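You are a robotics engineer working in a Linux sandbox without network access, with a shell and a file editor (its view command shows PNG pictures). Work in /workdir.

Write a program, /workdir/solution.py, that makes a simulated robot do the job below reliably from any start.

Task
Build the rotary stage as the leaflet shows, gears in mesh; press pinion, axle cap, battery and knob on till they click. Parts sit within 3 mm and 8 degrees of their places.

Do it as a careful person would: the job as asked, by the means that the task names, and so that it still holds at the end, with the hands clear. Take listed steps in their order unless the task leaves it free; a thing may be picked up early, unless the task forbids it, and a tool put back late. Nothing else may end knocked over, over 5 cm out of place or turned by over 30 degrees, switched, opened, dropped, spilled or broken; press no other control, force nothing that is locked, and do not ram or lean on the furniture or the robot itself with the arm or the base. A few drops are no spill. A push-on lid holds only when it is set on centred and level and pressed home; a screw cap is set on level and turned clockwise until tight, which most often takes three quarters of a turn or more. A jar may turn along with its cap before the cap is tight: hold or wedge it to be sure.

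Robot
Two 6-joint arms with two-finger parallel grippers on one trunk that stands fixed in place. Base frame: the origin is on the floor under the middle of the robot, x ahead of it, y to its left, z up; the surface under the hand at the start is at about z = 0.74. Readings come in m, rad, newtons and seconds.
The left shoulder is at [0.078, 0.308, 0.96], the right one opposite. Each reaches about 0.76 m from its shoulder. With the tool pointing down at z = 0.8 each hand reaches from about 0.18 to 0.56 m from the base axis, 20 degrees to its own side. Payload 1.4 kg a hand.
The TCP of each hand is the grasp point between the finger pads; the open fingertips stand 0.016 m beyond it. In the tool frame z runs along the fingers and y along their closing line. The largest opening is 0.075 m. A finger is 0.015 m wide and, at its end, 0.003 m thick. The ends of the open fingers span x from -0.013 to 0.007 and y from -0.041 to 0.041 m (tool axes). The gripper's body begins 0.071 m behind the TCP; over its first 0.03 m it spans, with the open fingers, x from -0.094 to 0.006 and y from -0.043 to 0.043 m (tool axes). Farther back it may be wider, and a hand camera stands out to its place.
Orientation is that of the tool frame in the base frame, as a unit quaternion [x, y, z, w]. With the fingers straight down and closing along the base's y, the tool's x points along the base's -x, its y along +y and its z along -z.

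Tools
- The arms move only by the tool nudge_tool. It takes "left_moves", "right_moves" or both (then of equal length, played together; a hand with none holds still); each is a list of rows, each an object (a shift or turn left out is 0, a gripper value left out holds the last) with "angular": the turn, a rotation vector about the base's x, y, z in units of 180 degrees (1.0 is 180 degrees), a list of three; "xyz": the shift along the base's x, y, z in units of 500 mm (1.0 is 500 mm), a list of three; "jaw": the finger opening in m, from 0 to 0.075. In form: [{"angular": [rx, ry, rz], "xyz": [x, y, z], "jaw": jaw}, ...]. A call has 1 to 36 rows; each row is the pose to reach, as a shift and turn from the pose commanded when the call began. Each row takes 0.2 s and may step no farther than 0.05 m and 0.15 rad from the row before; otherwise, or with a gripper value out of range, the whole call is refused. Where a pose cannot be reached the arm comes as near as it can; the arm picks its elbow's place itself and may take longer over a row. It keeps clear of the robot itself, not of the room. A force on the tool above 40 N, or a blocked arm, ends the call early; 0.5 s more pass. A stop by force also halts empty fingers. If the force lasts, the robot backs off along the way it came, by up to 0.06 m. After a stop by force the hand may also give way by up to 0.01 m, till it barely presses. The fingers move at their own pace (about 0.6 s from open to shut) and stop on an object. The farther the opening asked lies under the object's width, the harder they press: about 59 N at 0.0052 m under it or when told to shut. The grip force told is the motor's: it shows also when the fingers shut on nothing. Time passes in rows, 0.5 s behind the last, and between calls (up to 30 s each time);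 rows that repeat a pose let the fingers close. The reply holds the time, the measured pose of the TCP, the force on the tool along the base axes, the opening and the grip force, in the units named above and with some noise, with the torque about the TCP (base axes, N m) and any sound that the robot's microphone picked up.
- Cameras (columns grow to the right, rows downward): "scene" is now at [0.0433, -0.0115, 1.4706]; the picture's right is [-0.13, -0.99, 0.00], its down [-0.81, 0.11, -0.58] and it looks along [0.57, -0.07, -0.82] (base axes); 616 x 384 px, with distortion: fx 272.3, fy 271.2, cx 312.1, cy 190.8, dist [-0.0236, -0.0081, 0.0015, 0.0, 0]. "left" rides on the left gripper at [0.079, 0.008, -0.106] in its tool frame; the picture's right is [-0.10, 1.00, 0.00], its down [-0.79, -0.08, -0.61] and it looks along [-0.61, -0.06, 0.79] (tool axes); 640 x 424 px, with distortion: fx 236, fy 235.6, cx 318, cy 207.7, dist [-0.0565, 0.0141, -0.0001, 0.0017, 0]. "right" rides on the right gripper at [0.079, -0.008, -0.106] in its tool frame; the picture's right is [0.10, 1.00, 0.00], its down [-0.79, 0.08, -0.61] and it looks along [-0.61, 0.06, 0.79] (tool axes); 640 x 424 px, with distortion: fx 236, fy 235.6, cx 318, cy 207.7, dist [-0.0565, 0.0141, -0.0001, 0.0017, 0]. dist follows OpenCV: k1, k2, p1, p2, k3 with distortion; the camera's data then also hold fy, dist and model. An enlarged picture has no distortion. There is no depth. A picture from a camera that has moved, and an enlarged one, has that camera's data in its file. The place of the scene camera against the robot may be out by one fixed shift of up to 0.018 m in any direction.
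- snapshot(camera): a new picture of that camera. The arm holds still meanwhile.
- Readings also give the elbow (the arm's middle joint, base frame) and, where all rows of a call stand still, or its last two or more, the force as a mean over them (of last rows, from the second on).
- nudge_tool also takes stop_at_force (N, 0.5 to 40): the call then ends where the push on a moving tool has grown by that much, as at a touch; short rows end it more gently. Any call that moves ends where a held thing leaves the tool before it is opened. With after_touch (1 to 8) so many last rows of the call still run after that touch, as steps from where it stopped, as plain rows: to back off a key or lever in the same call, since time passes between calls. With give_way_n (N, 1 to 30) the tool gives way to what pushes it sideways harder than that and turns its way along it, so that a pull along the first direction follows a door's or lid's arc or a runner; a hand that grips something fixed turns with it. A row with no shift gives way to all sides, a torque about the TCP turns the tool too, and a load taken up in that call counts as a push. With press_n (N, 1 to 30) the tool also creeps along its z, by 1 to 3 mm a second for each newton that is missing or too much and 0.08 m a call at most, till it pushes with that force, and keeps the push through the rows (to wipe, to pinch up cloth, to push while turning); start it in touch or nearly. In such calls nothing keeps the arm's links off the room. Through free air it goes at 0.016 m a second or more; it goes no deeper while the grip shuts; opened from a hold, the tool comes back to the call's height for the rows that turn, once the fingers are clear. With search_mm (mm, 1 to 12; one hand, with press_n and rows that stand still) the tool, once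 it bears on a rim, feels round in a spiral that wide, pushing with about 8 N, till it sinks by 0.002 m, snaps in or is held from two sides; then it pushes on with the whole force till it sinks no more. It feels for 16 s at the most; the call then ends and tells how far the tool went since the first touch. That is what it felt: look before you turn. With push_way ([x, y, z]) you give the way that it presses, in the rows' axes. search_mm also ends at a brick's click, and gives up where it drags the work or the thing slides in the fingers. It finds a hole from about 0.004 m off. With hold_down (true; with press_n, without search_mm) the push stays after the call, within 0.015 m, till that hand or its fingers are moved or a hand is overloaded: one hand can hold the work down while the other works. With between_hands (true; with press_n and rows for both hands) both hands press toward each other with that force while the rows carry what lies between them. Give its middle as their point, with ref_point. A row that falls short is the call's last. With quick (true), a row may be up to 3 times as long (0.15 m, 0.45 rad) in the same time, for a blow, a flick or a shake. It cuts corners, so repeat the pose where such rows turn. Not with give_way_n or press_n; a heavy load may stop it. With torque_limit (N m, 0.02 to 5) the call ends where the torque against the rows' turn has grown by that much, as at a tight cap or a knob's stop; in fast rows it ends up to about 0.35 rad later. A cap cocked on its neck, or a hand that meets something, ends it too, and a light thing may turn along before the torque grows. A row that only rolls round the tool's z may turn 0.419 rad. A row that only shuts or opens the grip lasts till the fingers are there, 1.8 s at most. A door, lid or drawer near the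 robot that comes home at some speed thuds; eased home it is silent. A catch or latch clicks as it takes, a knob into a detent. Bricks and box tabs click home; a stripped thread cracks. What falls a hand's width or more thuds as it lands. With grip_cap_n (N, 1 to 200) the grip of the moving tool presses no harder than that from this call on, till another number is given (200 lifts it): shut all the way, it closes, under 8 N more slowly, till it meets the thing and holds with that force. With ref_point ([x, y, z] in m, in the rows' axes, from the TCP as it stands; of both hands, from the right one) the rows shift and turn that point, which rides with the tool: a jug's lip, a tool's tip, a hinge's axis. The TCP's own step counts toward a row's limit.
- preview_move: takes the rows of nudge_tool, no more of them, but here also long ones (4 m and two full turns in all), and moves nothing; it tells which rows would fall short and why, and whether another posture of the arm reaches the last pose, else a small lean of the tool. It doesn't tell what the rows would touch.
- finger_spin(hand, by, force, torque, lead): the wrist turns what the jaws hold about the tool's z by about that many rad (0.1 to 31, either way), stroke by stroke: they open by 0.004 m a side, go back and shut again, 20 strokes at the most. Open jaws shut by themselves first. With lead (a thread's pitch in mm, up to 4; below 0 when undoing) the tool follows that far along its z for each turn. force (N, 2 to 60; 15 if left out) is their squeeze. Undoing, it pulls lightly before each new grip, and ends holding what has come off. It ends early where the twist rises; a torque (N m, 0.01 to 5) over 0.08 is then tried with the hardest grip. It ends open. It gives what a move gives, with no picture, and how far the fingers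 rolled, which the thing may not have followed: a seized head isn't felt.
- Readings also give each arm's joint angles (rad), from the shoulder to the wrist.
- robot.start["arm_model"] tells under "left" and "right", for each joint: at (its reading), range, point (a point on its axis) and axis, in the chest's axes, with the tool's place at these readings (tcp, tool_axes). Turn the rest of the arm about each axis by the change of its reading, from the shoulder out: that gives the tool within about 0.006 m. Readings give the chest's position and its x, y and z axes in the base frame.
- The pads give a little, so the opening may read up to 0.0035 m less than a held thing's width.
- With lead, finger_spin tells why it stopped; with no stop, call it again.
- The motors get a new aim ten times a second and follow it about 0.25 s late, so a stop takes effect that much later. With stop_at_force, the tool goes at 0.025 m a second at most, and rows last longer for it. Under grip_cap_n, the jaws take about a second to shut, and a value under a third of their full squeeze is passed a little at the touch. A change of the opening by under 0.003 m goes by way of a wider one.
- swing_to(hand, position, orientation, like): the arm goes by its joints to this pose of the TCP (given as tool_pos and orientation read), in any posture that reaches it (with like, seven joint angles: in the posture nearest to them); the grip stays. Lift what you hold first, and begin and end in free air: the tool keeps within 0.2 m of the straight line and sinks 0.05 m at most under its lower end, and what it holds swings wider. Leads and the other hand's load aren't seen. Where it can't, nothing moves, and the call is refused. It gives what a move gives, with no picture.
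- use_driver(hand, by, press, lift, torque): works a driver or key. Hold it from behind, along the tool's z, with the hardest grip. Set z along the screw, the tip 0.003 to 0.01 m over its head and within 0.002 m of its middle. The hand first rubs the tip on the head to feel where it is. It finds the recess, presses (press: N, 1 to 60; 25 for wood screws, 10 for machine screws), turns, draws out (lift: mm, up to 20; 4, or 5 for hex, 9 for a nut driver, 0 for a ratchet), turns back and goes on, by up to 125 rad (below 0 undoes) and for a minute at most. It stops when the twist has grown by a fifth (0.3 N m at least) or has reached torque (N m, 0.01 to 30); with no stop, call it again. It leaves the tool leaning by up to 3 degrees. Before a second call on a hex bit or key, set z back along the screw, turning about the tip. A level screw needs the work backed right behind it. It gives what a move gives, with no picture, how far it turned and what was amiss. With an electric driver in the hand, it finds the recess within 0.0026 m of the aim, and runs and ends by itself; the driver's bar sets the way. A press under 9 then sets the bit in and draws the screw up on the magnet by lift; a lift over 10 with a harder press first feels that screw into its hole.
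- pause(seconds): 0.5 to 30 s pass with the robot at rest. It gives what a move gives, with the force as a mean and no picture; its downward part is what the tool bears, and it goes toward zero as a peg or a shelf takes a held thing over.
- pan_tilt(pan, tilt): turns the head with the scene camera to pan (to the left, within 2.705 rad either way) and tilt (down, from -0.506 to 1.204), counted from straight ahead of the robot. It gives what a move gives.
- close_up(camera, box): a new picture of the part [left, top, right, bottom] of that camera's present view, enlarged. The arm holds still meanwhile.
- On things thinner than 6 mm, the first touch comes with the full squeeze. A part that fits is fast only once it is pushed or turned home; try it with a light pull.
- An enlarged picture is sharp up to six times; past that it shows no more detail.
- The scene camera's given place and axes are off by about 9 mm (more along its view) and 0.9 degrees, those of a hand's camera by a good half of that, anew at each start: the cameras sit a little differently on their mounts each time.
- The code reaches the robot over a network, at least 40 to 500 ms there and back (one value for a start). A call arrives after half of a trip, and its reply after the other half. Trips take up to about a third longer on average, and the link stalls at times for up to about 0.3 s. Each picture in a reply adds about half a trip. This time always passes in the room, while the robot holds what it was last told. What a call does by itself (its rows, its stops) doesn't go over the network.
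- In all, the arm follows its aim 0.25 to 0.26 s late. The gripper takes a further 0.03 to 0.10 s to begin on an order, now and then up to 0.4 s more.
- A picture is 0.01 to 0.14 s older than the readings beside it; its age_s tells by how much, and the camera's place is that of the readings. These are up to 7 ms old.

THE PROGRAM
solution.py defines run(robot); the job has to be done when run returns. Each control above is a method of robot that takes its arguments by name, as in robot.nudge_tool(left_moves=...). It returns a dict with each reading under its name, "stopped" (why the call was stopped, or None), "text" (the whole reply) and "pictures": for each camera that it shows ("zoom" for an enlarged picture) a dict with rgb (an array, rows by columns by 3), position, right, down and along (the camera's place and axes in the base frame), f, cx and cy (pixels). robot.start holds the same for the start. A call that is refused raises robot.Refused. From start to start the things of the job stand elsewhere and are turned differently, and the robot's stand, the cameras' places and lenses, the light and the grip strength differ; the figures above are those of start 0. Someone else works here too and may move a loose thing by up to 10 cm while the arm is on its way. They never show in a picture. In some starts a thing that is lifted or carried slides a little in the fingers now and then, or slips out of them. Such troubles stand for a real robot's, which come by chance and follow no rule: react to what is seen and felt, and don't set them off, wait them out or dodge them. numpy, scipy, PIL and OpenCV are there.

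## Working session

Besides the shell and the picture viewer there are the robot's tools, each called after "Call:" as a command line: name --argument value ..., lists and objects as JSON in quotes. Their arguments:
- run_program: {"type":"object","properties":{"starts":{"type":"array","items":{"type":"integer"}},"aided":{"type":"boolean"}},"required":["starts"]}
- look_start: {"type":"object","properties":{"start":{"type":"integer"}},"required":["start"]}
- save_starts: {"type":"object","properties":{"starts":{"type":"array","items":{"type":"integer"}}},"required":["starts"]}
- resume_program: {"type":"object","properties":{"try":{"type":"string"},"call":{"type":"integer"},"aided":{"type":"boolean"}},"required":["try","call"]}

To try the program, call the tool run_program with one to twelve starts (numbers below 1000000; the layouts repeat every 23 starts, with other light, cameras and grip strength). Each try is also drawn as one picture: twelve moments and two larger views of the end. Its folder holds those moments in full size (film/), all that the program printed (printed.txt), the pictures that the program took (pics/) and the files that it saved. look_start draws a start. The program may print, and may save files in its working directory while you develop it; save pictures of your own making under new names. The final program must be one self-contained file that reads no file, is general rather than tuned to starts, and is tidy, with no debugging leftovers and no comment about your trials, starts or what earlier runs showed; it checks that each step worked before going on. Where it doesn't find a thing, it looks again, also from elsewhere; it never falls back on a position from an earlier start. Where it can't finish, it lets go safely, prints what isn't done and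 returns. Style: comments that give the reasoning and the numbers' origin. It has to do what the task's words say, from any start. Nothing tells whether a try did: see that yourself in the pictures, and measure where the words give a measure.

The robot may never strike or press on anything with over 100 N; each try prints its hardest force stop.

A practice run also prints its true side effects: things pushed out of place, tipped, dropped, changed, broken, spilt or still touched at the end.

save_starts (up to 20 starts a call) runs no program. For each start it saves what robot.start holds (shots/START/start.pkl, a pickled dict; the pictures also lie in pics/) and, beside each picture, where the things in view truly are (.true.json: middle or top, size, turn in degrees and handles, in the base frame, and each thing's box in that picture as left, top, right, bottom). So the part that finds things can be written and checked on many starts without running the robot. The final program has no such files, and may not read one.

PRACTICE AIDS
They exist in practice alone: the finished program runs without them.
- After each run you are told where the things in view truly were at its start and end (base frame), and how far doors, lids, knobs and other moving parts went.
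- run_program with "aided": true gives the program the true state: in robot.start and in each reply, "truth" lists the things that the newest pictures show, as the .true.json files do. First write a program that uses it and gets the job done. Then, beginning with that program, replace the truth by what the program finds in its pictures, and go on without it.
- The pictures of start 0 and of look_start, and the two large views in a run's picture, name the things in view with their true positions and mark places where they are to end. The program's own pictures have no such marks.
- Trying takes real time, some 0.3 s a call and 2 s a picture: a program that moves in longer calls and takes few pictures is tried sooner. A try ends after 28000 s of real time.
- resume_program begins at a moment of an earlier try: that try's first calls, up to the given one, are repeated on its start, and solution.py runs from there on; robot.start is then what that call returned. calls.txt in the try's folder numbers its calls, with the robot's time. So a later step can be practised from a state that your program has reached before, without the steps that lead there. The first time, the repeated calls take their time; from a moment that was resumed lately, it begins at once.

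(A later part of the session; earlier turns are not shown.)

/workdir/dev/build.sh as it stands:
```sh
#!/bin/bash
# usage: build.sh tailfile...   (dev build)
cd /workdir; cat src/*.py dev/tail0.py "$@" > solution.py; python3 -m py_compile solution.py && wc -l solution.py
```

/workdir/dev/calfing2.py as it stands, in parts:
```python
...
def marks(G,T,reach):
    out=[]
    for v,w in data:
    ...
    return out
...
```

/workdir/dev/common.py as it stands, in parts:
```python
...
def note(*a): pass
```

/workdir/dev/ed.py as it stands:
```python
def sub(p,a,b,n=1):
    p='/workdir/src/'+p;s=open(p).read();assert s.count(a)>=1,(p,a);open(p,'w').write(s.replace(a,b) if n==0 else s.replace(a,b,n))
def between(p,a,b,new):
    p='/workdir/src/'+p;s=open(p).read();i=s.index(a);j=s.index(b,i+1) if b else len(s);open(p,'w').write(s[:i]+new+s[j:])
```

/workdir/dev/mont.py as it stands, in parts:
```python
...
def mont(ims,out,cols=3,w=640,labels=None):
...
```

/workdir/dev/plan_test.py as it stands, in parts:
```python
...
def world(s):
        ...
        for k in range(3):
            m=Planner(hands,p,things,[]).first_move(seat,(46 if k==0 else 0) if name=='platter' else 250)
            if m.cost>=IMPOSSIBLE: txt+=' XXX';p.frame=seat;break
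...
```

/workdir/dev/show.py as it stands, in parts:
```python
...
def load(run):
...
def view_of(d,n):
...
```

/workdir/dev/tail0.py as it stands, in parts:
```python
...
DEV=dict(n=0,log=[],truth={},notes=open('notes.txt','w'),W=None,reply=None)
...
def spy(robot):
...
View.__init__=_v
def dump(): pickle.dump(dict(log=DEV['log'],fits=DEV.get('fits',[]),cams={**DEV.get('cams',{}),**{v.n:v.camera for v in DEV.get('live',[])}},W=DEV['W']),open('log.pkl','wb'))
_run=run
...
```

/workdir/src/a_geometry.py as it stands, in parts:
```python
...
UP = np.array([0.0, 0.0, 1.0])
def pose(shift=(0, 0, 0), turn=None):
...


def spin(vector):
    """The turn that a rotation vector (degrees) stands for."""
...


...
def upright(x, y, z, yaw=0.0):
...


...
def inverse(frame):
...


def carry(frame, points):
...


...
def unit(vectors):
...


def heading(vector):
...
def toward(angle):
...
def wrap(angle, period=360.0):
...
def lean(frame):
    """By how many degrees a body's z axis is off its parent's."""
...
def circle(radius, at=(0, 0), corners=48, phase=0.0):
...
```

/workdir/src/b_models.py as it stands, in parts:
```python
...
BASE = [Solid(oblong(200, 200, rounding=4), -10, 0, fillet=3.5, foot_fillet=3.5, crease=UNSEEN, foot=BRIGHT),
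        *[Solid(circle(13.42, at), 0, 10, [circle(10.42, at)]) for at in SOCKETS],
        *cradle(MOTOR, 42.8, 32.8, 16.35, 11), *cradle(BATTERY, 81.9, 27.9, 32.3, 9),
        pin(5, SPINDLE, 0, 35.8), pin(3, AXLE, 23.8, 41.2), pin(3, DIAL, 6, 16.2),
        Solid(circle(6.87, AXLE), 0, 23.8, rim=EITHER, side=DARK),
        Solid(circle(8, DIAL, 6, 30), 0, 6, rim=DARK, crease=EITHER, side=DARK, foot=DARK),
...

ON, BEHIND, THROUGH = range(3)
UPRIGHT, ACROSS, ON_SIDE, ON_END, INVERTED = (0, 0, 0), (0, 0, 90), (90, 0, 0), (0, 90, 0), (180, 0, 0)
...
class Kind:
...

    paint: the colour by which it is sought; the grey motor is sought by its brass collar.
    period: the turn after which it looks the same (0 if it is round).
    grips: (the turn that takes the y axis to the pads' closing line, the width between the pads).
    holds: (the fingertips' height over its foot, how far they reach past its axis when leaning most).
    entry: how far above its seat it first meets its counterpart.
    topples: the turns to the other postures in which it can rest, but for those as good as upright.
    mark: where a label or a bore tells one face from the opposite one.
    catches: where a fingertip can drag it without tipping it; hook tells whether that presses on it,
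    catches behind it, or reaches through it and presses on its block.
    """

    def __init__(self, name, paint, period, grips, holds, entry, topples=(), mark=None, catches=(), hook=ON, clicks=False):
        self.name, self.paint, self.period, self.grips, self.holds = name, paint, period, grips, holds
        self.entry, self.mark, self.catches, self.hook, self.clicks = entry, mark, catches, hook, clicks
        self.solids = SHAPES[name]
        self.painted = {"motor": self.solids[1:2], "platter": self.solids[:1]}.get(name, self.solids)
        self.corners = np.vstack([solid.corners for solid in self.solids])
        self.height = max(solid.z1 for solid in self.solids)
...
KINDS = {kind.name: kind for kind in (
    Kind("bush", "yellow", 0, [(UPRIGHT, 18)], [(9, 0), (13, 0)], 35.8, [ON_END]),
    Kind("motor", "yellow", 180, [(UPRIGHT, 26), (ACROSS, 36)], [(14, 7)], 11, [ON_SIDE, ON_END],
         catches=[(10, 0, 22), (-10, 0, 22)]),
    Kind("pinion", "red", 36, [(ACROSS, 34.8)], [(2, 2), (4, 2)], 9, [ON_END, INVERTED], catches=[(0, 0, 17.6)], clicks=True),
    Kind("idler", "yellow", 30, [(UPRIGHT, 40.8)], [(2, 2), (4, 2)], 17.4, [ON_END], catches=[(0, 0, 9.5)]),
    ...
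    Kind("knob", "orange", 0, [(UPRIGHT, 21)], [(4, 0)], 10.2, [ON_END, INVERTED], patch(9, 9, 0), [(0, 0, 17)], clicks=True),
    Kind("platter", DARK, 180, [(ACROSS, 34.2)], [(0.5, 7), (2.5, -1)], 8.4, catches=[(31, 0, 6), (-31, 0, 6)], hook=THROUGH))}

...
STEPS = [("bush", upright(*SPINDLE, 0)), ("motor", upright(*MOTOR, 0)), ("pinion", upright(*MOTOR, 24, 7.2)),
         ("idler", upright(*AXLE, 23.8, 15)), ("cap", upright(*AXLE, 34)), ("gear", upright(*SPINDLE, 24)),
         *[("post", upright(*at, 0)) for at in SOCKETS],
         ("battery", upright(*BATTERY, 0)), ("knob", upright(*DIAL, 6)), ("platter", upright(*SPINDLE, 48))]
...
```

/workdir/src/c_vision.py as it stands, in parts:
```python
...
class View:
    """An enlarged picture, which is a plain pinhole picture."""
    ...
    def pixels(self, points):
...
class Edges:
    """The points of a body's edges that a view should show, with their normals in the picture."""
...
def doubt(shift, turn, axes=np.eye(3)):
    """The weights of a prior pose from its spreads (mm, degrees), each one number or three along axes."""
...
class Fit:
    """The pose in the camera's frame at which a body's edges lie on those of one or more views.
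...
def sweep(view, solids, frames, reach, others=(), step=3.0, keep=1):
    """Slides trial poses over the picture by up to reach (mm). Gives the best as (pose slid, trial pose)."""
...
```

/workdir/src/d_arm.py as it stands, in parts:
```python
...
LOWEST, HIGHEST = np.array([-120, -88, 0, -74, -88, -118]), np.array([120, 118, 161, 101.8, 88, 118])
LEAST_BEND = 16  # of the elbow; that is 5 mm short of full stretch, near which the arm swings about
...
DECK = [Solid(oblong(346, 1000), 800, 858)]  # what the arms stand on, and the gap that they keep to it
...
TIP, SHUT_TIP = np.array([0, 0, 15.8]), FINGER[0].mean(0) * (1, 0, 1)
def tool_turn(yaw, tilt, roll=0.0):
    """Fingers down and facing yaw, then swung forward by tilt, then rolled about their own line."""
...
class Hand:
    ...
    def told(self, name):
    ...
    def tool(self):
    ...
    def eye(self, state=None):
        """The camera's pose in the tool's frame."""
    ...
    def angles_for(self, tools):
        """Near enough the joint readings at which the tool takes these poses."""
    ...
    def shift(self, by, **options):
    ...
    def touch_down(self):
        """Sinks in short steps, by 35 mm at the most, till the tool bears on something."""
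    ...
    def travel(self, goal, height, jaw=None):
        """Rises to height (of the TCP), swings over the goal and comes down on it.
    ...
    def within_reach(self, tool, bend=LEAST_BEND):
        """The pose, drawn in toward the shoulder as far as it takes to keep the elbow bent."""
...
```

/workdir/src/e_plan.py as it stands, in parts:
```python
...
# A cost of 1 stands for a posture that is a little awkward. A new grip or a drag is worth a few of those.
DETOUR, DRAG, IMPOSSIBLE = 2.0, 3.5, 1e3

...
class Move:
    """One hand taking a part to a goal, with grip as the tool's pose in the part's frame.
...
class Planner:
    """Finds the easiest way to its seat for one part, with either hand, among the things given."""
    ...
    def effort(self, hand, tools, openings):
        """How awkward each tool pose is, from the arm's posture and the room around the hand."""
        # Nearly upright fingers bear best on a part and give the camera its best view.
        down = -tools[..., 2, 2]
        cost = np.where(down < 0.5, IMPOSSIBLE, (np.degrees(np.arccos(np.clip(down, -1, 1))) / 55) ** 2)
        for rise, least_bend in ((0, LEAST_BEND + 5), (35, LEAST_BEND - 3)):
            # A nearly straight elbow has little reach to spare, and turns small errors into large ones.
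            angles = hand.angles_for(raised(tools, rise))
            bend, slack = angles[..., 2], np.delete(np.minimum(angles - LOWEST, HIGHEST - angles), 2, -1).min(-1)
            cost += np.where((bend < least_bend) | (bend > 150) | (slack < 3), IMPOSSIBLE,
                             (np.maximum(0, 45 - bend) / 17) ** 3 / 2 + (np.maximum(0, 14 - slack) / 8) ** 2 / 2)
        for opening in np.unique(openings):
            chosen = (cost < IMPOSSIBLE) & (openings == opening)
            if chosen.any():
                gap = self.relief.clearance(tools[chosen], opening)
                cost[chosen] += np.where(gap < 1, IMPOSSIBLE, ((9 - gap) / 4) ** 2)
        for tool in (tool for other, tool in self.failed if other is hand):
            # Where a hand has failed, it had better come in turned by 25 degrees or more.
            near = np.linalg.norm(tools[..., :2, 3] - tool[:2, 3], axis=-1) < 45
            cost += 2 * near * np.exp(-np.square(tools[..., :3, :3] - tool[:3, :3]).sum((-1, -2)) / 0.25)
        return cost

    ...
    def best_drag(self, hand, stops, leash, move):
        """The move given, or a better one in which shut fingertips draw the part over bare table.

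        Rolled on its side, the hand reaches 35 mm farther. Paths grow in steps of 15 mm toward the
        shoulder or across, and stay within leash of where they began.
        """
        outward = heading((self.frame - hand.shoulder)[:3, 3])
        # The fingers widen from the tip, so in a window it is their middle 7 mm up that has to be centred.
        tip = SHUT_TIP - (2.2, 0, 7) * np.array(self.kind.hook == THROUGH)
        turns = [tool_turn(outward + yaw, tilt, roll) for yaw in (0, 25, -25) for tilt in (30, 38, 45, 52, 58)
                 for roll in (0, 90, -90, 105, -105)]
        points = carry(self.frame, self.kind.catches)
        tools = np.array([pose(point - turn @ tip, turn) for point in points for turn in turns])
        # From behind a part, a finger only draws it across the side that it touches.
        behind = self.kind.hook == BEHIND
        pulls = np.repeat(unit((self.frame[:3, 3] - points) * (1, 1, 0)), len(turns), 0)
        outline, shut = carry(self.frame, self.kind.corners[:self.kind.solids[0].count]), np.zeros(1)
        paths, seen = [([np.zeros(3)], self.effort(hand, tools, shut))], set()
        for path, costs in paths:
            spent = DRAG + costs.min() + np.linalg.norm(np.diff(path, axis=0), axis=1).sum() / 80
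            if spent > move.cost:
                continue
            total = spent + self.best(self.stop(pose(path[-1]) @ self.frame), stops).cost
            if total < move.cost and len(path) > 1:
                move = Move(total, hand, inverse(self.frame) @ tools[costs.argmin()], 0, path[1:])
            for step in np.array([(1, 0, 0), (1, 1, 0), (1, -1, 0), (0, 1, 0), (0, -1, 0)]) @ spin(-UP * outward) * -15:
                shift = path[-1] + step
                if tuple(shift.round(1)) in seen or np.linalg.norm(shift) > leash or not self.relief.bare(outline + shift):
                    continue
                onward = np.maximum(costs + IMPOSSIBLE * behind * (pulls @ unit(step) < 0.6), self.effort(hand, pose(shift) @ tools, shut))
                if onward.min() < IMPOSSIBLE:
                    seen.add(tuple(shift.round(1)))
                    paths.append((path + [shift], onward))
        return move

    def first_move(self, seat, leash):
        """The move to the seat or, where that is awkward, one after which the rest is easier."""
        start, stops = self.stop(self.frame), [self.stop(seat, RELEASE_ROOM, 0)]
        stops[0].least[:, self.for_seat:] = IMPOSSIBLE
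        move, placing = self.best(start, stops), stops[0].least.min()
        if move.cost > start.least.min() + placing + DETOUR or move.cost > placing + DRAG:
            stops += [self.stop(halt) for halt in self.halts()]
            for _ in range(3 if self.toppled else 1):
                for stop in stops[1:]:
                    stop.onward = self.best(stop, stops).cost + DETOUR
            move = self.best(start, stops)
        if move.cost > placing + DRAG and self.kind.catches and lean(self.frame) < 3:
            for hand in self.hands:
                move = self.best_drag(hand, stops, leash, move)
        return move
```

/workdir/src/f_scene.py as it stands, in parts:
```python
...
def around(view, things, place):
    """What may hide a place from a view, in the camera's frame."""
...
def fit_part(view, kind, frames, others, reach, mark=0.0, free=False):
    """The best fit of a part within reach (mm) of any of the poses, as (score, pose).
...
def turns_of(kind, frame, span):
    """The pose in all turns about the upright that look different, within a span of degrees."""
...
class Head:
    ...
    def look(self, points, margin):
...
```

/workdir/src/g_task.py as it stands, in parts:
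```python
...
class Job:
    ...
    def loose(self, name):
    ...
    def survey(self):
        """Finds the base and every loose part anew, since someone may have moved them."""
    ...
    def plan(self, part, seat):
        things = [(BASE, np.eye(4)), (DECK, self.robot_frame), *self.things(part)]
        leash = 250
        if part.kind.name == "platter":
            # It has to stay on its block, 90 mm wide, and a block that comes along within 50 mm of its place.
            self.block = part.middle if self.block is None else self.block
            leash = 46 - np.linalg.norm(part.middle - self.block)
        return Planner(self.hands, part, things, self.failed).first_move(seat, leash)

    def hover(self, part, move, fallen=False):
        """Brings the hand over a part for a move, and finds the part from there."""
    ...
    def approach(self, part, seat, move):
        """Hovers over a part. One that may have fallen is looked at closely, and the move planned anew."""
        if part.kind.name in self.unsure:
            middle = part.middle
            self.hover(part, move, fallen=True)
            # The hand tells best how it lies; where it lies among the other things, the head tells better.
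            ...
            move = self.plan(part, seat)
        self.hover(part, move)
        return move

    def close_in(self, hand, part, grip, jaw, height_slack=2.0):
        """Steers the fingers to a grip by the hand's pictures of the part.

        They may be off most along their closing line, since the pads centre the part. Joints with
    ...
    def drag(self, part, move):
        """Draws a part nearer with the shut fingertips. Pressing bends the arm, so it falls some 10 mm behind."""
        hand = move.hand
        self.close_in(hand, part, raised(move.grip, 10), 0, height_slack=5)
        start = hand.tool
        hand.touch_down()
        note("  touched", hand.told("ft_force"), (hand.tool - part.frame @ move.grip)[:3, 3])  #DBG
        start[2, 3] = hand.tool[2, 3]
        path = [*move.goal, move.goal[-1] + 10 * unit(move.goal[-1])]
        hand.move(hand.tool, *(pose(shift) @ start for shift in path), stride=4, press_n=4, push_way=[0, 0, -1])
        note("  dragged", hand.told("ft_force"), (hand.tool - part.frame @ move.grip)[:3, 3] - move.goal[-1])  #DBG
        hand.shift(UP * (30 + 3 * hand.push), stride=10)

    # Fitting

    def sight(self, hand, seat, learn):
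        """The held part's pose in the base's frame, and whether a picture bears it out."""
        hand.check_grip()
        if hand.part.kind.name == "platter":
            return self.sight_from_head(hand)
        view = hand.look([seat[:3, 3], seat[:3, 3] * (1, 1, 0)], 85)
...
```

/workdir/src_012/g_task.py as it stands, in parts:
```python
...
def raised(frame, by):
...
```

```bash
cd /workdir/dev; cat common.py | head -30; cat > t21.py <<'E'
from plan_test import *
L=pickle.load(open('../runs/019_start79/log.pkl','rb'))
hands,parts,W=world(10)
print(W[:3,3],L['W'][:3,3],[h.shoulder[:3,3] for h in hands])
p=[q for q in parts if q.kind.name=='platter'][0];print(p.frame[:3,3],heading(p.frame[:3,0]))
for q,(n,s) in zip([next(x for x in parts if x.kind.name==n and not x.seated and not setattr(x,'seated',True)) for n,s in STEPS[:-1]],STEPS[:-1]): q.frame=s
things=[(BASE,np.eye(4)),(DECK,W)]+[(q.kind.solids,q.frame) for q in parts if q is not p]
for dy in (10,0,-5,-10,-15,-20):
  for off in (0,1):
    hands[0].state[:]=0;hands[0].state[1]=dy
    if off: hands[0].state[3:15]=[0.5,-2.6,0.7,-1.,-0.4,-1.2,0,.2,.1,.1,0,0]
    m=Planner(hands,p,things,[]).first_move(STEPS[-1][1],46)
    print(dy,off,round(m.cost,1),m.width,m.hand.side,round(180-lean(p.frame@m.grip)),m.hand.angles_for(p.frame@m.grip),None if m.width else m.goal[-1])
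E
python3 t21.py
```

```text
import sys,glob,pickle,json,os
src=''.join(open(f).read() for f in sorted(glob.glob('/workdir/src/*.py')))
exec(compile(src,'src_all','exec'))
sys.path.insert(0,'/workdir/dev')
from mont import mont
np.set_printoptions(precision=2,suppress=True,linewidth=190)
def draw(view,items,scale=1,others=()):
    im=cv2.resize(view.rgb[...,::-1].astype(np.uint8),None,fx=scale,fy=scale,interpolation=cv2.INTER_CUBIC)
    for solids,frame,col in items:
        e=Edges(view,solids,frame,others,step=.7)
        for p in e.pixels: cv2.circle(im,tuple(np.round((p+.5)*scale-.5).astype(int)),0,col,-1)
    return im
DEV={}
def note(*a): pass
[ 294.86 -467.4  -752.  ] [ 294.86 -467.4  -752.  ] [array([  40.31, -637.1 ,  208.  ]), array([ 464.57, -212.84,  208.  ])]
[-253.85   45.96    8.  ] 9.000000000000002
10 0 8.3 0 left 58 [ -21.7    81.84   30.71   12.04  -21.01 -103.88] [ 17.8  -41.33   0.  ]
10 1 8.6 0 left 58 [ -22.2    83.48   29.75   13.01  -20.61 -102.68] [ 17.8  -41.33   0.  ]
0 0 10.8 0 left 58 [ -22.08   86.06   21.83   16.62  -20.69 -103.65] [ 17.8  -41.33   0.  ]
0 1 11.5 0 right 58 [  26.29   86.41   21.01   17.42  -21.9  -104.55] [ 18.06 -38.39   0.  ]
-5 0 12.2 0 right 58 [  26.29   86.41   21.01   17.42  -21.9  -104.55] [ 18.06 -38.39   0.  ]
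-5 1 12.5 0 right 58 [  26.29   86.41   21.01   17.42  -21.9  -104.55] [ 18.06 -38.39   0.  ]
-10 0 1011.5 0 right 58 [  26.29   86.41   21.01   17.42  -21.9  -104.55] [ 18.06 -38.39   0.  ]
-10 1 1011.7 0 right 58 [  26.29   86.41   21.01   17.42  -21.9  -104.55] [ 18.06 -38.39   0.  ]
-15 0 2000.2 34.2 right 10 [ 20.63  86.59   0.    98.95   8.34 -56.22] None
-15 1 2000.2 34.2 right 10 [ 20.63  86.59   0.    98.95   8.34 -56.22] None
-20 0 2000.2 34.2 right 10 [ 20.63  86.59   0.    98.95   8.34 -56.22] None
-20 1 2000.2 34.2 right 10 [ 20.63  86.59   0.    98.95   8.34 -56.22] None
```

```bash
cd /workdir/dev; cat > t22.py <<'E'
from common import *
for run in ('016_start79','018_start69','019_start92'):
    L=pickle.load(open(f'../runs/{run}/log.pkl','rb'));W=L['W'];last={}
    print(run)
    for n,(name,k,r) in enumerate(L['log']):
        for t in r.get('truth',[]) if r.get('pictures') else []:
            if 'platter' in t['name'] or 'block' in t['name'] or 'stand' in t['name']:
                p=carry(W,1e3*np.array(t['centre']));key=t['name']
                if key not in last or (np.linalg.norm(p-last[key])>2 and p[2]<20): print(n,key,p,t['yaw'],t.get('size'));last[key]=p
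print({t['name'] for t in L['log'][0][2]['truth']})
E
python3 t22.py; grep -n "platter\|touched\|dragged\|miss" ../runs/019_start92/notes.txt | tail -22 | cut -c1-200
```

```text
016_start79
0 stage platter [-253.85   45.96    7.  ] -126.0 [0.17, 0.17, 0.017]
3 beech test block [ 739.63 -104.65    5.  ] -130.0 [0.06, 0.04, 0.035]
14 platter rest [-253.85   45.96   -2.  ] -136.0 [0.09, 0.09, 0.02]
52 stage platter [-233.35    0.      7.  ] -126.0 [0.17, 0.17, 0.017]
59 platter rest [-235.47    6.36   -2.  ] -137.0 [0.09, 0.09, 0.02]
67 platter rest [-233.35    1.41   -2.  ] -137.0 [0.09, 0.09, 0.02]
81 stage platter [-234.76    5.66    7.  ] -126.0 [0.17, 0.17, 0.017]
018_start69
0 stage platter [-266.58   85.56    7.  ] -111.0 [0.17, 0.17, 0.017]
3 beech test block [ 740.34 -105.36    5.  ] -130.0 [0.06, 0.04, 0.035]
11 platter rest [-266.58   85.56   -2.  ] -121.0 [0.09, 0.09, 0.02]
534 stage platter [-249.61   78.49    7.  ] -147.0 [0.17, 0.17, 0.017]
019_start92
0 stage platter [-266.58   85.56    7.  ] -111.0 [0.17, 0.17, 0.017]
11 platter rest [-266.58   85.56   -2.  ] -121.0 [0.09, 0.09, 0.02]
465 stage platter [-243.95   47.38    7.  ] -116.0 [0.17, 0.17, 0.017]
472 platter rest [-245.37   53.03   -2.  ] -122.0 [0.09, 0.09, 0.02]
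481 platter rest [-244.66   48.08   -2.  ] -122.0 [0.09, 0.09, 0.02]
{'yellow idler gear', 'roller post', 'speed knob', 'blue drive gear', 'stage platter', 'stage base', 'axle cap', 'gear motor', 'brass bush', 'stage battery', 'red pinion'}
109:[168]   miss [-0.5  0.1  0.1] push 2.3
136:[202]   miss [-0.2  0.3 -0.4] push 1.9
162:[235]   miss [ 0.1 -0.   0.1] push 1.0
193:[276]   miss [-1.4 -0.9  0.6] push 1.0
216:[307]   miss [-2.8 -1.4  0.2] push 0.4
243:[342]   miss [-0.1  0.   0.1] push 1.2
259:[381]   miss [-0.2 -0.6  0.4] push 1.4
285:[415]   miss [ 0.1 -0.1 -1.2] push 1.2
310:[445] platter right tilt 45 width 0 cost 7.9 goal [ 18.3 -38.3   0. ] 2 angles [ 27.4  74.9  36.6  20.9  -1.6 102.1]
311:[448]   locate platter 0.99 moved [-2.4 -1.1  0.4] yaw 24.1 lean 0
312:[450]   locate platter 0.94 moved [-0.  -0.1  0.1] yaw 24.1 lean 0
313:[452]   locate platter 0.93 moved [ 0.  -1.  -0.3] yaw 24.2 lean 0
314:[452]   miss [-0.4 -0.6  0.4] push 1.4
315:[460]   touched [-5.9 -3.5  5.5] [-6.4  3.2  1.4]
316:[461]   dragged [ 5.5 -0.3  6.8] [-9.9  6.9 -0.4]
317:[469]   survey platter [-244.2   46.3    9.1] yaw 18 lean 0
318:[469] platter left tilt 56 width 34.2 cost 3.0 goal [ 0.  0. 48.] lean 0 angles [-23.8  75.3  33.1  20.9  -2.7  -2.3]
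319:[472]   locate platter 0.82 moved [-4.4  2.  -3.6] yaw 19.6 lean 1
320:[474]   locate platter 0.81 moved [ 0.5  1.6 -0. ] yaw 19.6 lean 0
321:[476]   locate platter 0.89 moved [1.2 0.  0.1] yaw 18.9 lean 1
322:[476]   miss [-1.3  1.4 -0.8] push 1.4
345:[495]   inspect platter 0.81 844.0 [-0.2  0.8  0.4] [-0.3 -0.1 -0.6]
```

```bash
cd /workdir/dev; cat tail_drag.py; cat tail_drop.py; cat ../runs/018_start69/printed.txt | tail -3; tail -5 ../runs/018_start69/calls.txt; ls ../runs/018_start69/pics | tail -4
```

```text
def _run(robot):
    robot=spy(robot);job=Job(robot);job.survey()
    for name,seat in STEPS:
        if name not in ('platter','battery','pinion','gear'): continue
        for k in range(4):
            try:
                if not job.loose(name): break
                part=job.loose(name)[0];move=job.plan(part,seat)
                if move.width and not k: break
                move=job.approach(part,seat,move)
                if move.width:
                    job.pick(part,move);job.set_down(move.hand,part.frame);job.survey();break
                job.drag(part,move)
            except Trouble as t:
                note('TROUBLE',t,extra(job.link.reply));job.failed += [(h,h.tool) for h in job.hands if h not in job.parked];job.empty_hands()
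            job.survey()
# drop injection: the parts named are let fall once (from the height given) right after the pick; steps before FIRST are skipped
DROPS=dict(post=60,bush=70,battery=50,knob=60,cap=60,pinion=60,motor=60,idler=60)
def _run(robot):
    robot=spy(robot);job=Job(robot);DEV['cap']=1000;pick=job.pick;left=dict(DROPS)
    def dropping(part,move):
        pick(part,move);hand=move.hand
        if part.kind.name in left:
            h=left.pop(part.kind.name);tool=hand.tool
            hand.shift(UP*20)
            tool=hand.tool;side=tool[:3,1];tilt=180-lean(tool)
            hand.move(hand.within_reach(turned(tool,side*(-55 if tilt<15 else 55)*np.sign(np.cross(side,tool[:3,2])@(tool[:3,3]-hand.shoulder[:3,3]))*-1*SIGN,tool[:3,3])),stride=20)
            hand.set_jaw(hand.width+20);note('DROPPED',part.kind.name,180-lean(hand.tool));hand.shift(UP*30)
            raise Trouble('dropped')
    job.pick=dropping
    for name,seat in STEPS:
        if name in ONLY: job.step(name,seat)
    print('done')
SIGN=1
no hand can get at the platter; looking again
no hand can get at the platter; looking again
gave up on the platter. Not fitted: platter
577 823.3 s close_up
578 823.4 s close_up
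579 823.5 s close_up
580 823.7 s close_up
581 824.1 s close_up
628_zoom.json
628_zoom.png
629_zoom.json
629_zoom.png
```

```bash
cd /workdir/dev; cat > tail_exp.py <<'E'
def _run(robot):
    robot=spy(robot);job=Job(robot);job.survey()
    part=job.loose('platter')[0];hand=job.hands[0];out=heading((part.frame-hand.shoulder)[:3,3])
    def report():
        job.travel(hand,hand.within_reach(pose(part.middle*(1,1,0)-60*toward(out)+UP*45,tool_turn(out,50)),25))
        hand.look(part.middle,120)
        for t in DEV['seen']:
            if 'platter' in t['name']: note('TRUE',t['name'],carry(DEV['W'],1e3*np.array(t['centre'])),t['yaw'],t['tilt'])
    for r,d in ((25,15),(10,15)):
        local=inverse(part.frame)[:3,:3]@(-toward(out+(25 if r>15 else 0))*r);note('local',local)
        turn=tool_turn(out,56,-100);grip=inverse(part.frame)@pose(carry(part.frame,local+UP*7.9)-turn@SHUT_TIP,turn)
        move=Move(1,hand,grip,0,[-toward(out)*(d-10)])
        job.hover(part,move);job.drag(part,move);report();job.survey();part=job.loose('platter')[0]
E
./build.sh dev/tail_exp.py
```

```text
1912 solution.py
```

Call:
run_program --starts '[79]' --aided true

```text
start 79: the program ran to its end; ended at 195 s after 87 calls; force stops 0; side effects: none; picture: runs/020_start79/film.png
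truly, at the start (base frame, m): roller post middle [0.497, 0.069, 0.764], turned -47.0 degrees; roller post middle [0.593, 0.077, 0.764], turned 13.0 degrees; roller post middle [0.69, 0.203, 0.764], turned -129.0 degrees; brass bush middle [0.634, 0.185, 0.752], turned -118.0 degrees; gear motor middle [0.223, -0.328, 0.756], turned -138.0 degrees; yellow idler gear middle [0.355, -0.205, 0.745], turned 168.0 degrees; blue drive gear middle [0.55, -0.392, 0.752], turned -24.0 degrees; stage platter middle [0.751, 0.025, 0.759], turned -126.0 degrees; red pinion middle [0.453, 0.003, 0.749], turned -86.0 degrees; axle cap middle [0.302, -0.233, 0.746], turned -122.0 degrees; stage battery middle [0.342, -0.449, 0.752], turned -141.0 degrees; speed knob middle [0.428, -0.24, 0.748], turned -93.0 degrees; stage base middle [0.539, -0.122, 0.767], turned -135.0 degrees
truly, at the end (base frame, m): roller post middle [0.497, 0.069, 0.764], turned -47.0 degrees; roller post middle [0.593, 0.077, 0.764], turned 13.0 degrees; roller post middle [0.69, 0.203, 0.764], turned -129.0 degrees; brass bush middle [0.634, 0.185, 0.752], turned -118.0 degrees; gear motor middle [0.223, -0.328, 0.756], turned -138.0 degrees; yellow idler gear middle [0.355, -0.205, 0.745], turned 168.0 degrees; blue drive gear middle [0.55, -0.392, 0.752], turned -24.0 degrees; stage platter middle [0.745, 0.027, 0.759], turned -125.0 degrees; red pinion middle [0.453, 0.003, 0.749], turned -86.0 degrees; axle cap middle [0.302, -0.233, 0.746], turned -122.0 degrees; stage battery middle [0.342, -0.449, 0.752], turned -141.0 degrees; speed knob middle [0.428, -0.24, 0.748], turned -93.0 degrees; gelatin box middle [0.087, -0.716, 0.755], turned -127.0 degrees; bouillon box middle [0.013, -0.642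, 0.756], turned -141.0 degrees; beech test block middle [-0.058, -0.571, 0.757], turned -130.0 degrees
```

```bash
cd /workdir; grep -v survey runs/020_start79/notes.txt | cut -c1-220; grep "survey platter" runs/020_start79/notes.txt
```

```text
[4] base [0.42, 0.43, 0.97, 0.41]
[18] left taught 4 [ -2.5 -28.7   6.9   0.4  -2.6   0.7  -1.   -0.4  -1.2   0.    0.2   0.1   0.2   0.    0.    0.1  -0.2  -0.1] mount [-1.8 -2.  -7.9]
[30] right taught 4 [ -8.4 -21.9  13.7   0.9  -0.5  -0.2   1.   -0.7   1.4   0.    0.    0.1   0.3   0.    0.    0.1  -0.   -0.1] mount [-3.4  0.4  0.4]
[30] local [ 16.4 -18.9  -0. ]
[30] platter left tilt 56 width 0 cost 1.0 goal [ 2.1 -4.5 -0. ] 1 angles [-18.8  79.3  35.   11.3  -1.  100.2]
[35]   locate platter 0.98 moved [-3.6  0.9 -3.2] yaw 9.5 lean 1
[37]   locate platter 0.91 moved [-0.6  0.9  0.3] yaw 9.5 lean 0
[39]   locate platter 0.95 moved [0.7 0.5 0.6] yaw 9.5 lean 0
[39]   miss [ 0.9 -0.1  1.1] push -0.2
[47]   touched [-3.2  1.8  5. ] [-2.5  3.8 -0. ]
[48]   dragged [-5.   1.3  6.3] [-0.3  1.  -1.8]
[52] TRUE stage platter [-252.4   43.1    7. ] -126.0 0
[52] TRUE platter rest [-253.9   46.    -2. ] -136.0 0
[59] local [ 2.7 -9.6  0. ]
[59] platter left tilt 56 width 0 cost 1.0 goal [ 2.1 -4.5 -0. ] 1 angles [-17.8  83.3  26.7  15.7  -1.9  99.6]
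[62]   locate platter 0.97 moved [-3.5  1.7 -3.1] yaw 9.5 lean 0
[64]   locate platter 0.96 moved [-1.1  0.5  0. ] yaw 9.6 lean 0
[66]   locate platter 0.96 moved [0.3 0.5 1.3] yaw 9.6 lean 0
[66]   miss [-0.2  0.4  2.9] push -1.1
[75]   touched [-3.2  1.5  4.6] [-2.6  4.9 -1. ]
[76]   dragged [-1.  -0.4  5.6] [-0.8 -0.7 -2.7]
[80] TRUE stage platter [-251.    40.3    7. ] -125.0 0
[80] TRUE platter rest [-253.1   45.3   -2. ] -136.0 0
[8]   survey platter [-254.3   45.2    8.4] yaw 9 lean 0
```

```bash
cd /workdir/dev; cat > e1.py <<'E'
from ed import *
sub('b_models.py','ON, BEHIND, THROUGH = range(3)','ON, BEHIND, AHEAD = range(3)')
sub('b_models.py','''    catches: where a fingertip can drag it without tipping it; hook tells whether that presses on it,
    catches behind it, or reaches through it and presses on its block.
''','''    catches: where a fingertip can drag it without tipping it; hook tells whether that presses on it,
    catches behind it, or presses on it ahead of its middle, so that it trails without turning.
''')
sub('b_models.py','''8.4, catches=[(31, 0, 6), (-31, 0, 6)], hook=THROUGH))}''','''8.4, hook=AHEAD,  # clear of its windows:
         catches=[toward(angle) * (30 if abs(wrap(angle, 180)) > 50 else 10) + 7.9 * UP for angle in range(0, 360, 15)]))}''')
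between('e_plan.py','''        Rolled on its side''','''        outline, shut =''','''        Rolled on its side, the hand reaches 35 mm farther. Paths grow in steps of some 15 mm toward
        the shoulder or across, and stay within leash of where they began.
        """
        outward = heading((self.frame - hand.shoulder)[:3, 3])
        turns = [tool_turn(outward + yaw, tilt, roll) for yaw in (0, 25, -25) for tilt in (30, 38, 45, 52, 58)
                 for roll in (0, 90, -90, 105, -105)]
        points = carry(self.frame, self.kind.catches)
        tools = np.array([pose(point - turn @ SHUT_TIP, turn) for point in points for turn in turns])
        # From behind, a finger draws a part up to 55 degrees off the line to its middle; from ahead, 18.
        pulls = np.repeat(unit((self.frame[:3, 3] - points) * (1, 1, 0)), len(turns), 0)
        sign, least = {ON: (0, 0), BEHIND: (1, 0.57), AHEAD: (-1, 0.95)}[self.kind.hook]
        steps = np.array([(1, 0, 0), (1, 1, 0), (1, -1, 0), (0, 1, 0), (0, -1, 0)]) @ spin(-UP * outward)
        steps *= -0.999 * leash / math.ceil(leash / 15)
''')
sub('e_plan.py','''            for step in np.array([(1, 0, 0), (1, 1, 0), (1, -1, 0), (0, 1, 0), (0, -1, 0)]) @ spin(-UP * outward) * -15:''','''            for step in steps:''')
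sub('e_plan.py','''IMPOSSIBLE * behind * (pulls @ unit(step) < 0.6)''','''IMPOSSIBLE * (sign * pulls @ unit(step) < least)''')
sub('e_plan.py','''if move.cost > placing + DRAG and self.kind.catches and lean(self.frame) < 3:''','''if move.cost > placing + DRAG and self.kind.catches and lean(self.frame) < 3 and leash > 4:''')
between('e_plan.py','''        for rise, least_bend in''','''        for opening in np.unique''','''        for rise, least_bend in ((0, LEAST_BEND + 5), (35, LEAST_BEND - 3)):
            # A nearly straight elbow has little reach to spare, and turns small errors into large ones. The
            # reach is only known to some 8 mm, so the last of it isn't ruled out.
            angles = hand.angles_for(raised(tools, rise))
            bend, slack = angles[..., 2], np.delete(np.minimum(angles - LOWEST, HIGHEST - angles), 2, -1).min(-1)
            cost += np.where((bend + rise == 0) | (bend > 150) | (slack < 3), IMPOSSIBLE, LAST_RESORT * (bend < least_bend)
                             + (np.maximum(0, 45 - bend) / 17) ** 3 / 2 + (np.maximum(0, 14 - slack) / 8) ** 2 / 2)
''')
sub('e_plan.py','DETOUR, DRAG, IMPOSSIBLE = 2.0, 3.5, 1e3','DETOUR, DRAG, LAST_RESORT, IMPOSSIBLE = 2.0, 3.5, 10.0, 1e3')
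between('g_task.py','''        """Draws a part nearer''','''    # Fitting''','''        """Draws a part nearer with the shut fingertips.

        Friction makes the arm fall some 10 mm behind, which is made up for at the end. A finger behind a
        part makes up for it by itself, as it slides down the part's edge.
        """
        hand, pressing = move.hand, dict(stride=4, press_n=4, push_way=[0, 0, -1])
        self.close_in(hand, part, raised(move.grip, 10), 0, height_slack=5)
        start = hand.tool
        hand.touch_down()
        note("  touched", hand.told("ft_force"), (hand.tool - part.frame @ move.grip)[:3, 3])  #DBG
        start[2, 3] = hand.tool[2, 3]
        hand.move(hand.tool, *(pose(shift) @ start for shift in move.goal), **pressing)
        note("  dragged", hand.told("ft_force"), (hand.tool - start)[:3, 3] - move.goal[-1])  #DBG
        if part.kind.hook != BEHIND:
            hand.shift((move.goal[-1] + (start - hand.tool)[:3, 3]) * (1, 1, 0), **pressing)
        note("  dragged", hand.told("ft_force"), (hand.tool - start)[:3, 3] - move.goal[-1])  #DBG
        hand.shift(UP * (30 + 3 * hand.push), stride=10)

''')
between('g_task.py','''            # It has to stay on its block''','''        return Planner''','''            # Its hub sits in the block, which comes along and must stay within 50 mm of its place.
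            self.block = part.middle if self.block is None else self.block
            leash = 44 - np.linalg.norm(part.middle - self.block)
''')
sub('g_task.py','''        """Hovers over a part. One that may have fallen is looked at closely, and the move planned anew."""
''','''        """Hovers over a part. The move is planned anew if it may have fallen, or proves too far out for it."""
''')
sub('g_task.py','''        self.hover(part, move)
        return move
''','''        self.hover(part, move)
        if move.hand.angles_for(part.frame @ move.grip)[2] < LEAST_BEND + 5:
            move = self.plan(part, seat)
            self.hover(part, move)
        return move
''')
sub('g_task.py','''        return Planner(self.hands''','''        DEV.setdefault('plans', []).append((DEV['n'], part.kind.name, seat, leash, [(h.shoulder, h.state.copy()) for h in self.hands], [(p.kind.name, p.frame, p is part) for p in self.parts], self.robot_frame, [(h.side, t) for h, t in self.failed]))  #DBG
        return Planner(self.hands''')
E
python3 e1.py; sed -i "s/W=DEV\['W'\]),open/W=DEV['W'],plans=DEV.get('plans')),open/" tail0.py; sed -i 's/(46 if k==0 else 0)/(44 if k==0 else 0)/' plan_test.py; sed -i 's/STEPS\[-1\]\[1\],46/STEPS[-1][1],44/' t21.py; time python3 t21.py; cat t19.py
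```

```text
[ 294.86 -467.4  -752.  ] [ 294.86 -467.4  -752.  ] [array([  40.31, -637.1 ,  208.  ]), array([ 464.57, -212.84,  208.  ])]
[-253.85   45.96    8.  ] 9.000000000000002
10 0 7.8 0 left 52 [ -25.58   73.83   43.69   10.54    3.05 -102.61] [ 17.39 -40.37   0.  ]
10 1 7.9 0 left 52 [ -26.08   75.47   42.73   11.51    3.45 -101.41] [ 17.39 -40.37   0.  ]
0 0 8.7 0 left 52 [-17.56  76.64  37.71  13.72  -3.26 102.45] [ 17.39 -40.37   0.  ]
0 1 8.9 0 left 52 [-18.06  78.28  36.75  14.69  -2.86 103.65] [ 17.39 -40.37   0.  ]
-5 0 9.6 0 left 52 [-17.79  78.14  34.55  15.37  -3.08 102.59] [ 17.39 -40.37   0.  ]
-5 1 9.8 0 left 58 [ -19.72   77.84   40.22    8.76  -22.64 -104.21] [ 17.39 -40.37   0.  ]
-10 0 11.0 0 left 58 [-17.96  78.39  39.71   3.96  -3.18 103.01] [ 17.39 -40.37   0.  ]
-10 1 21.4 0 left 58 [-18.46  80.03  38.75   4.93  -2.78 104.21] [ 17.39 -40.37   0.  ]
-15 0 23.9 0 left 58 [-18.19  79.78  36.71   5.56  -2.98 103.14] [ 17.39 -40.37   0.  ]
-15 1 24.5 0 left 58 [-18.69  81.42  35.75   6.53  -2.58 104.34] [ 17.39 -40.37   0.  ]
-20 0 1019.7 34.2 right 20 [ 26.42  85.19   0.    85.25 -17.65 -60.94] None
-20 1 1019.7 34.2 right 20 [ 26.42  85.19   0.    85.25 -17.65 -60.94] None
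"""re-fit logged locates: t19.py RUN kind reach calls..."""
from show import *
d,L=load(sys.argv[1]);kind=KINDS[sys.argv[2]];reach=float(sys.argv[3])
ims=[]
for n in map(int,sys.argv[5:]):
    v=View(view_of(d,n));v.camera=L['cams'][n]
    ref=[f for f in L['fits'] if f['n']==int(sys.argv[4]) and f['kind']==kind.name];ref=max(ref,key=lambda f:f['share']);frame=settled(kind,L['cams'][int(sys.argv[4])]@ref['frame'])
    score,found=fit_part(v,kind,turns_of(kind,frame,36*(reach>10)),[],reach)
    print(n,round(score,2),found[:3,3]-frame[:3,3],round(heading(found[:3,0]),1),round(lean(found),1))
    e=Edges(v,kind.solids,inverse(v.camera)@found,step=.7);im=cv2.resize((255*(v.rgb[...,::-1]/255)**.7).astype(np.uint8),None,fx=2,fy=2,interpolation=cv2.INTER_CUBIC)
    for p in e.pixels: cv2.circle(im,tuple(np.round((p+.5)*2-.5).astype(int)),1,(0,255,0),-1)
    print('eye',inverse(inverse(v.camera)@found)[:3,3]);ims.append(im)
mont(ims,'/workdir/pics/m.png',1,1280)
real	0m12.088s
user	0m10.929s
sys	0m0.414s
```

```bash
cd /workdir/dev; grep -n "battery\|TROUBLE\|miss" ../runs/019_start72/notes.txt | sed -n '/\[36/,$p' | head -24 | cut -c1-190; cat > t23.py <<'E'
from show import *
kind=KINDS['battery']
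for run,n,p,yaw in (('019_start84',382,(62,121.5),165),('019_start84',393,(62,121.5),165)):
    d,L=load(run);v=View(view_of(d,n));v.camera=L['cams'][n];frame=upright(*p,-12,yaw)
    others=around(v,[],frame[:3,3]);back=inverse(v.camera)
    trials=[back@f for f in turns_of(kind,frame,36)]
    for slid,trial in sweep(v,kind.solids,trials,25,others,1.5,keep=12):
        f=v.camera@slid;print(n,f[:3,3]-frame[:3,3],round(heading(f[:3,0])))
    for yaw in (165,):
      s,f=fit_part(v,kind,[upright(p[0]-4,p[1]-2,-10,yaw)],others,7);print('direct',s,f[:3,3]-frame[:3,3],heading(f[:3,0]))
E
python3 t23.py
```

```text
237:[362]   survey battery [ 51.4 111.  -11.5] yaw 0 lean 0
238:[362] battery right tilt 50 width 21 cost 4.1 goal [-28. -74.   0.] lean 0 angles [15.4 76.6 23.4 64.4 47.2 68.1]
239:[365]   locate battery 0.96 moved [-0.6  0.  -0.6] yaw 0.0 lean 1
240:[367]   locate battery 0.86 moved [-1.8 -2.3 -0.4] yaw 1.8 lean 0
241:[369]   locate battery 0.73 moved [ 0.6  0.3 -3.1] yaw 2.1 lean 2
242:[369]   miss [-0.6  0.6 -4.7] push 0.8
243:[371]   locate battery 0.84 moved [-0.7 -1.3 -2.4] yaw 3.9 lean 1
244:[371]   miss [ 1.6  2.9 -6.2] push 4.5
245:[371] TROUBLE the right arm doesn't reach that far 
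247:[379] battery right tilt 50 width 21 cost 5.8 goal [-28. -74.   0.] lean 0 angles [15.4 76.2 24.  64.  47.2 68. ]
249:[382]   locate battery 1.18 moved [ 0.4  0.7 -1. ] yaw -0.1 lean 0
250:[382] battery right tilt 50 width 21 cost 6.0 goal [-28. -74.   0.] lean 0 angles [15.4 76.5 23.6 64.3 47.2 68.2]
251:[384]   locate battery 0.97 moved [-1.2 -0.6 -0.2] yaw 0.1 lean 1
252:[386]   locate battery 0.85 moved [-1.4 -1.  -0.1] yaw 1.3 lean 0
253:[388]   locate battery 0.49 moved [ 2.6  0.8 -3.2] yaw 0.5 lean 1
254:[388] TROUBLE the right camera doesn't show the battery where it was 
256:[396] battery right tilt 30 width 0 cost 6.5 goal [173.5 -22.3   0. ] 10 angles [ 21.6  67.4  40.6  46.4  12.8 -65. ]
258:[399]   locate battery 1.16 moved [ 0.6  0.1 -0.7] yaw -0.0 lean 1
259:[399] battery right tilt 30 width 0 cost 6.5 goal [173.5 -22.3   0. ] 10 angles [ 21.6  67.5  40.7  46.2  12.8 -65. ]
260:[401]   locate battery 0.85 moved [ 1.4 -0.1 -0.4] yaw -0.3 lean 1
261:[403]   locate battery 0.91 moved [-0.3 -0.4  0.6] yaw 0.2 lean 1
262:[405]   locate battery 0.92 moved [-0.1  0.7 -0.2] yaw -0.1 lean 1
263:[405]   miss [-0.3 -1.   2.2] push 1.9
267:[423]   survey battery [235.   69.7 -12.8] yaw -2 lean 0
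382 [-11.26 -20.22  -2.65] 171
382 [ 0.07 -8.96  2.55] 177
382 [ -6.   -11.08  -1.33] 147
382 [ 1.53 -0.59  1.29] 165
382 [3.77 5.25 1.31] 159
382 [  9.37 -30.42  15.39] 153
direct 0.3541666666666667 [ -0.27 -11.44   0.21] 163.61544001540156
393 [  3.18 -14.63  -6.36] 177
393 [  1.72 -23.    -7.62] 159
393 [  0.93 -20.47  -6.35] 165
393 [  5.57 -26.73 -11.46] 153
393 [  3.18 -14.63  -6.36] 171
393 [-5.28 -9.13  1.3 ] 147
direct 0.735632183908046 [-2.27 -3.24  2.03] 165.01600817720131
```

```bash
cd /workdir/dev; grep -n "battery" ../runs/019_start72/notes.txt | head -12 | cut -c1-190; cat > t23.py <<'E'
from show import *
kind=KINDS['battery'];ims=[]
for run,n,p,yaw in (('019_start84',382,(62,121.5),165),):
    d,L=load(run);v=View(view_of(d,n));v.camera=L['cams'][n];frame=upright(*p,-12,yaw)
    others=around(v,[],frame[:3,3]);back=inverse(v.camera)
    for dx,dy,dz in ((1.5,-.6,1.3),(-2,-2,2),(-4,-2,2)):
        prior=back@upright(p[0]+dx,p[1]+dy,-12+dz,yaw)
        fit=Fit([v],kind.solids,prior,doubt((30,30,2.5),(.4,.4,15),back[:3,:3]),carry(prior,kind.middle),[4,3,2,1.2,.7],others,step=1.)
        im=cv2.resize(v.rgb[...,::-1].astype(np.uint8),None,fx=2,fy=2,interpolation=cv2.INTER_CUBIC)
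        for q,g in zip(v.pixels(carry(fit.frame,fit.marks[:,:3])),fit.good): cv2.circle(im,tuple(np.round((q+.5)*2-.5).astype(int)),2,(0,255,0) if g else (255,0,255),-1)
        e=Edges(v,kind.solids,prior,others,step=1.)
        for q in e.pixels: cv2.circle(im,tuple(np.round((q+.5)*2-.5).astype(int)),1,(255,255,0),-1)
        f=v.camera@fit.frame;print(fit.share,f[:3,3]-frame[:3,3],heading(f[:3,0]));ims.append(im[100:760,330:830])
mont(ims,'/workdir/pics/m.png',3,500)
E
python3 t23.py
```

```text
4:[8]   survey battery [ 29.4 163.2 -12.1] yaw 171 lean 0
230:[336] battery right tilt 38 width 0 cost 6.4 goal [ 18.  -41.2   0. ] 3 angles [  19.8   67.3   48.2   28.2    2.1 -100.9]
231:[339]   locate battery 0.99 moved [ 2.8 -1.2 -0.6] yaw 170.1 lean 2
232:[341]   locate battery 0.89 moved [ 0.1 -0.5  0.6] yaw 170.5 lean 1
233:[343]   locate battery 0.88 moved [-0.2 -0.   0.1] yaw 170.5 lean 1
237:[362]   survey battery [ 51.4 111.  -11.5] yaw 0 lean 0
238:[362] battery right tilt 50 width 21 cost 4.1 goal [-28. -74.   0.] lean 0 angles [15.4 76.6 23.4 64.4 47.2 68.1]
239:[365]   locate battery 0.96 moved [-0.6  0.  -0.6] yaw 0.0 lean 1
240:[367]   locate battery 0.86 moved [-1.8 -2.3 -0.4] yaw 1.8 lean 0
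241:[369]   locate battery 0.73 moved [ 0.6  0.3 -3.1] yaw 2.1 lean 2
243:[371]   locate battery 0.84 moved [-0.7 -1.3 -2.4] yaw 3.9 lean 1
247:[379] battery right tilt 50 width 21 cost 5.8 goal [-28. -74.   0.] lean 0 angles [15.4 76.2 24.  64.  47.2 68. ]
0.5833333333333334 [ 1.34 -2.52  1.39] 165.22527266565015
0.5744047619047619 [ 1.34 -2.52  1.4 ] 165.22341960821157
0.4642857142857143 [-6.72 -0.45 12.1 ] 165.27359576468268
```

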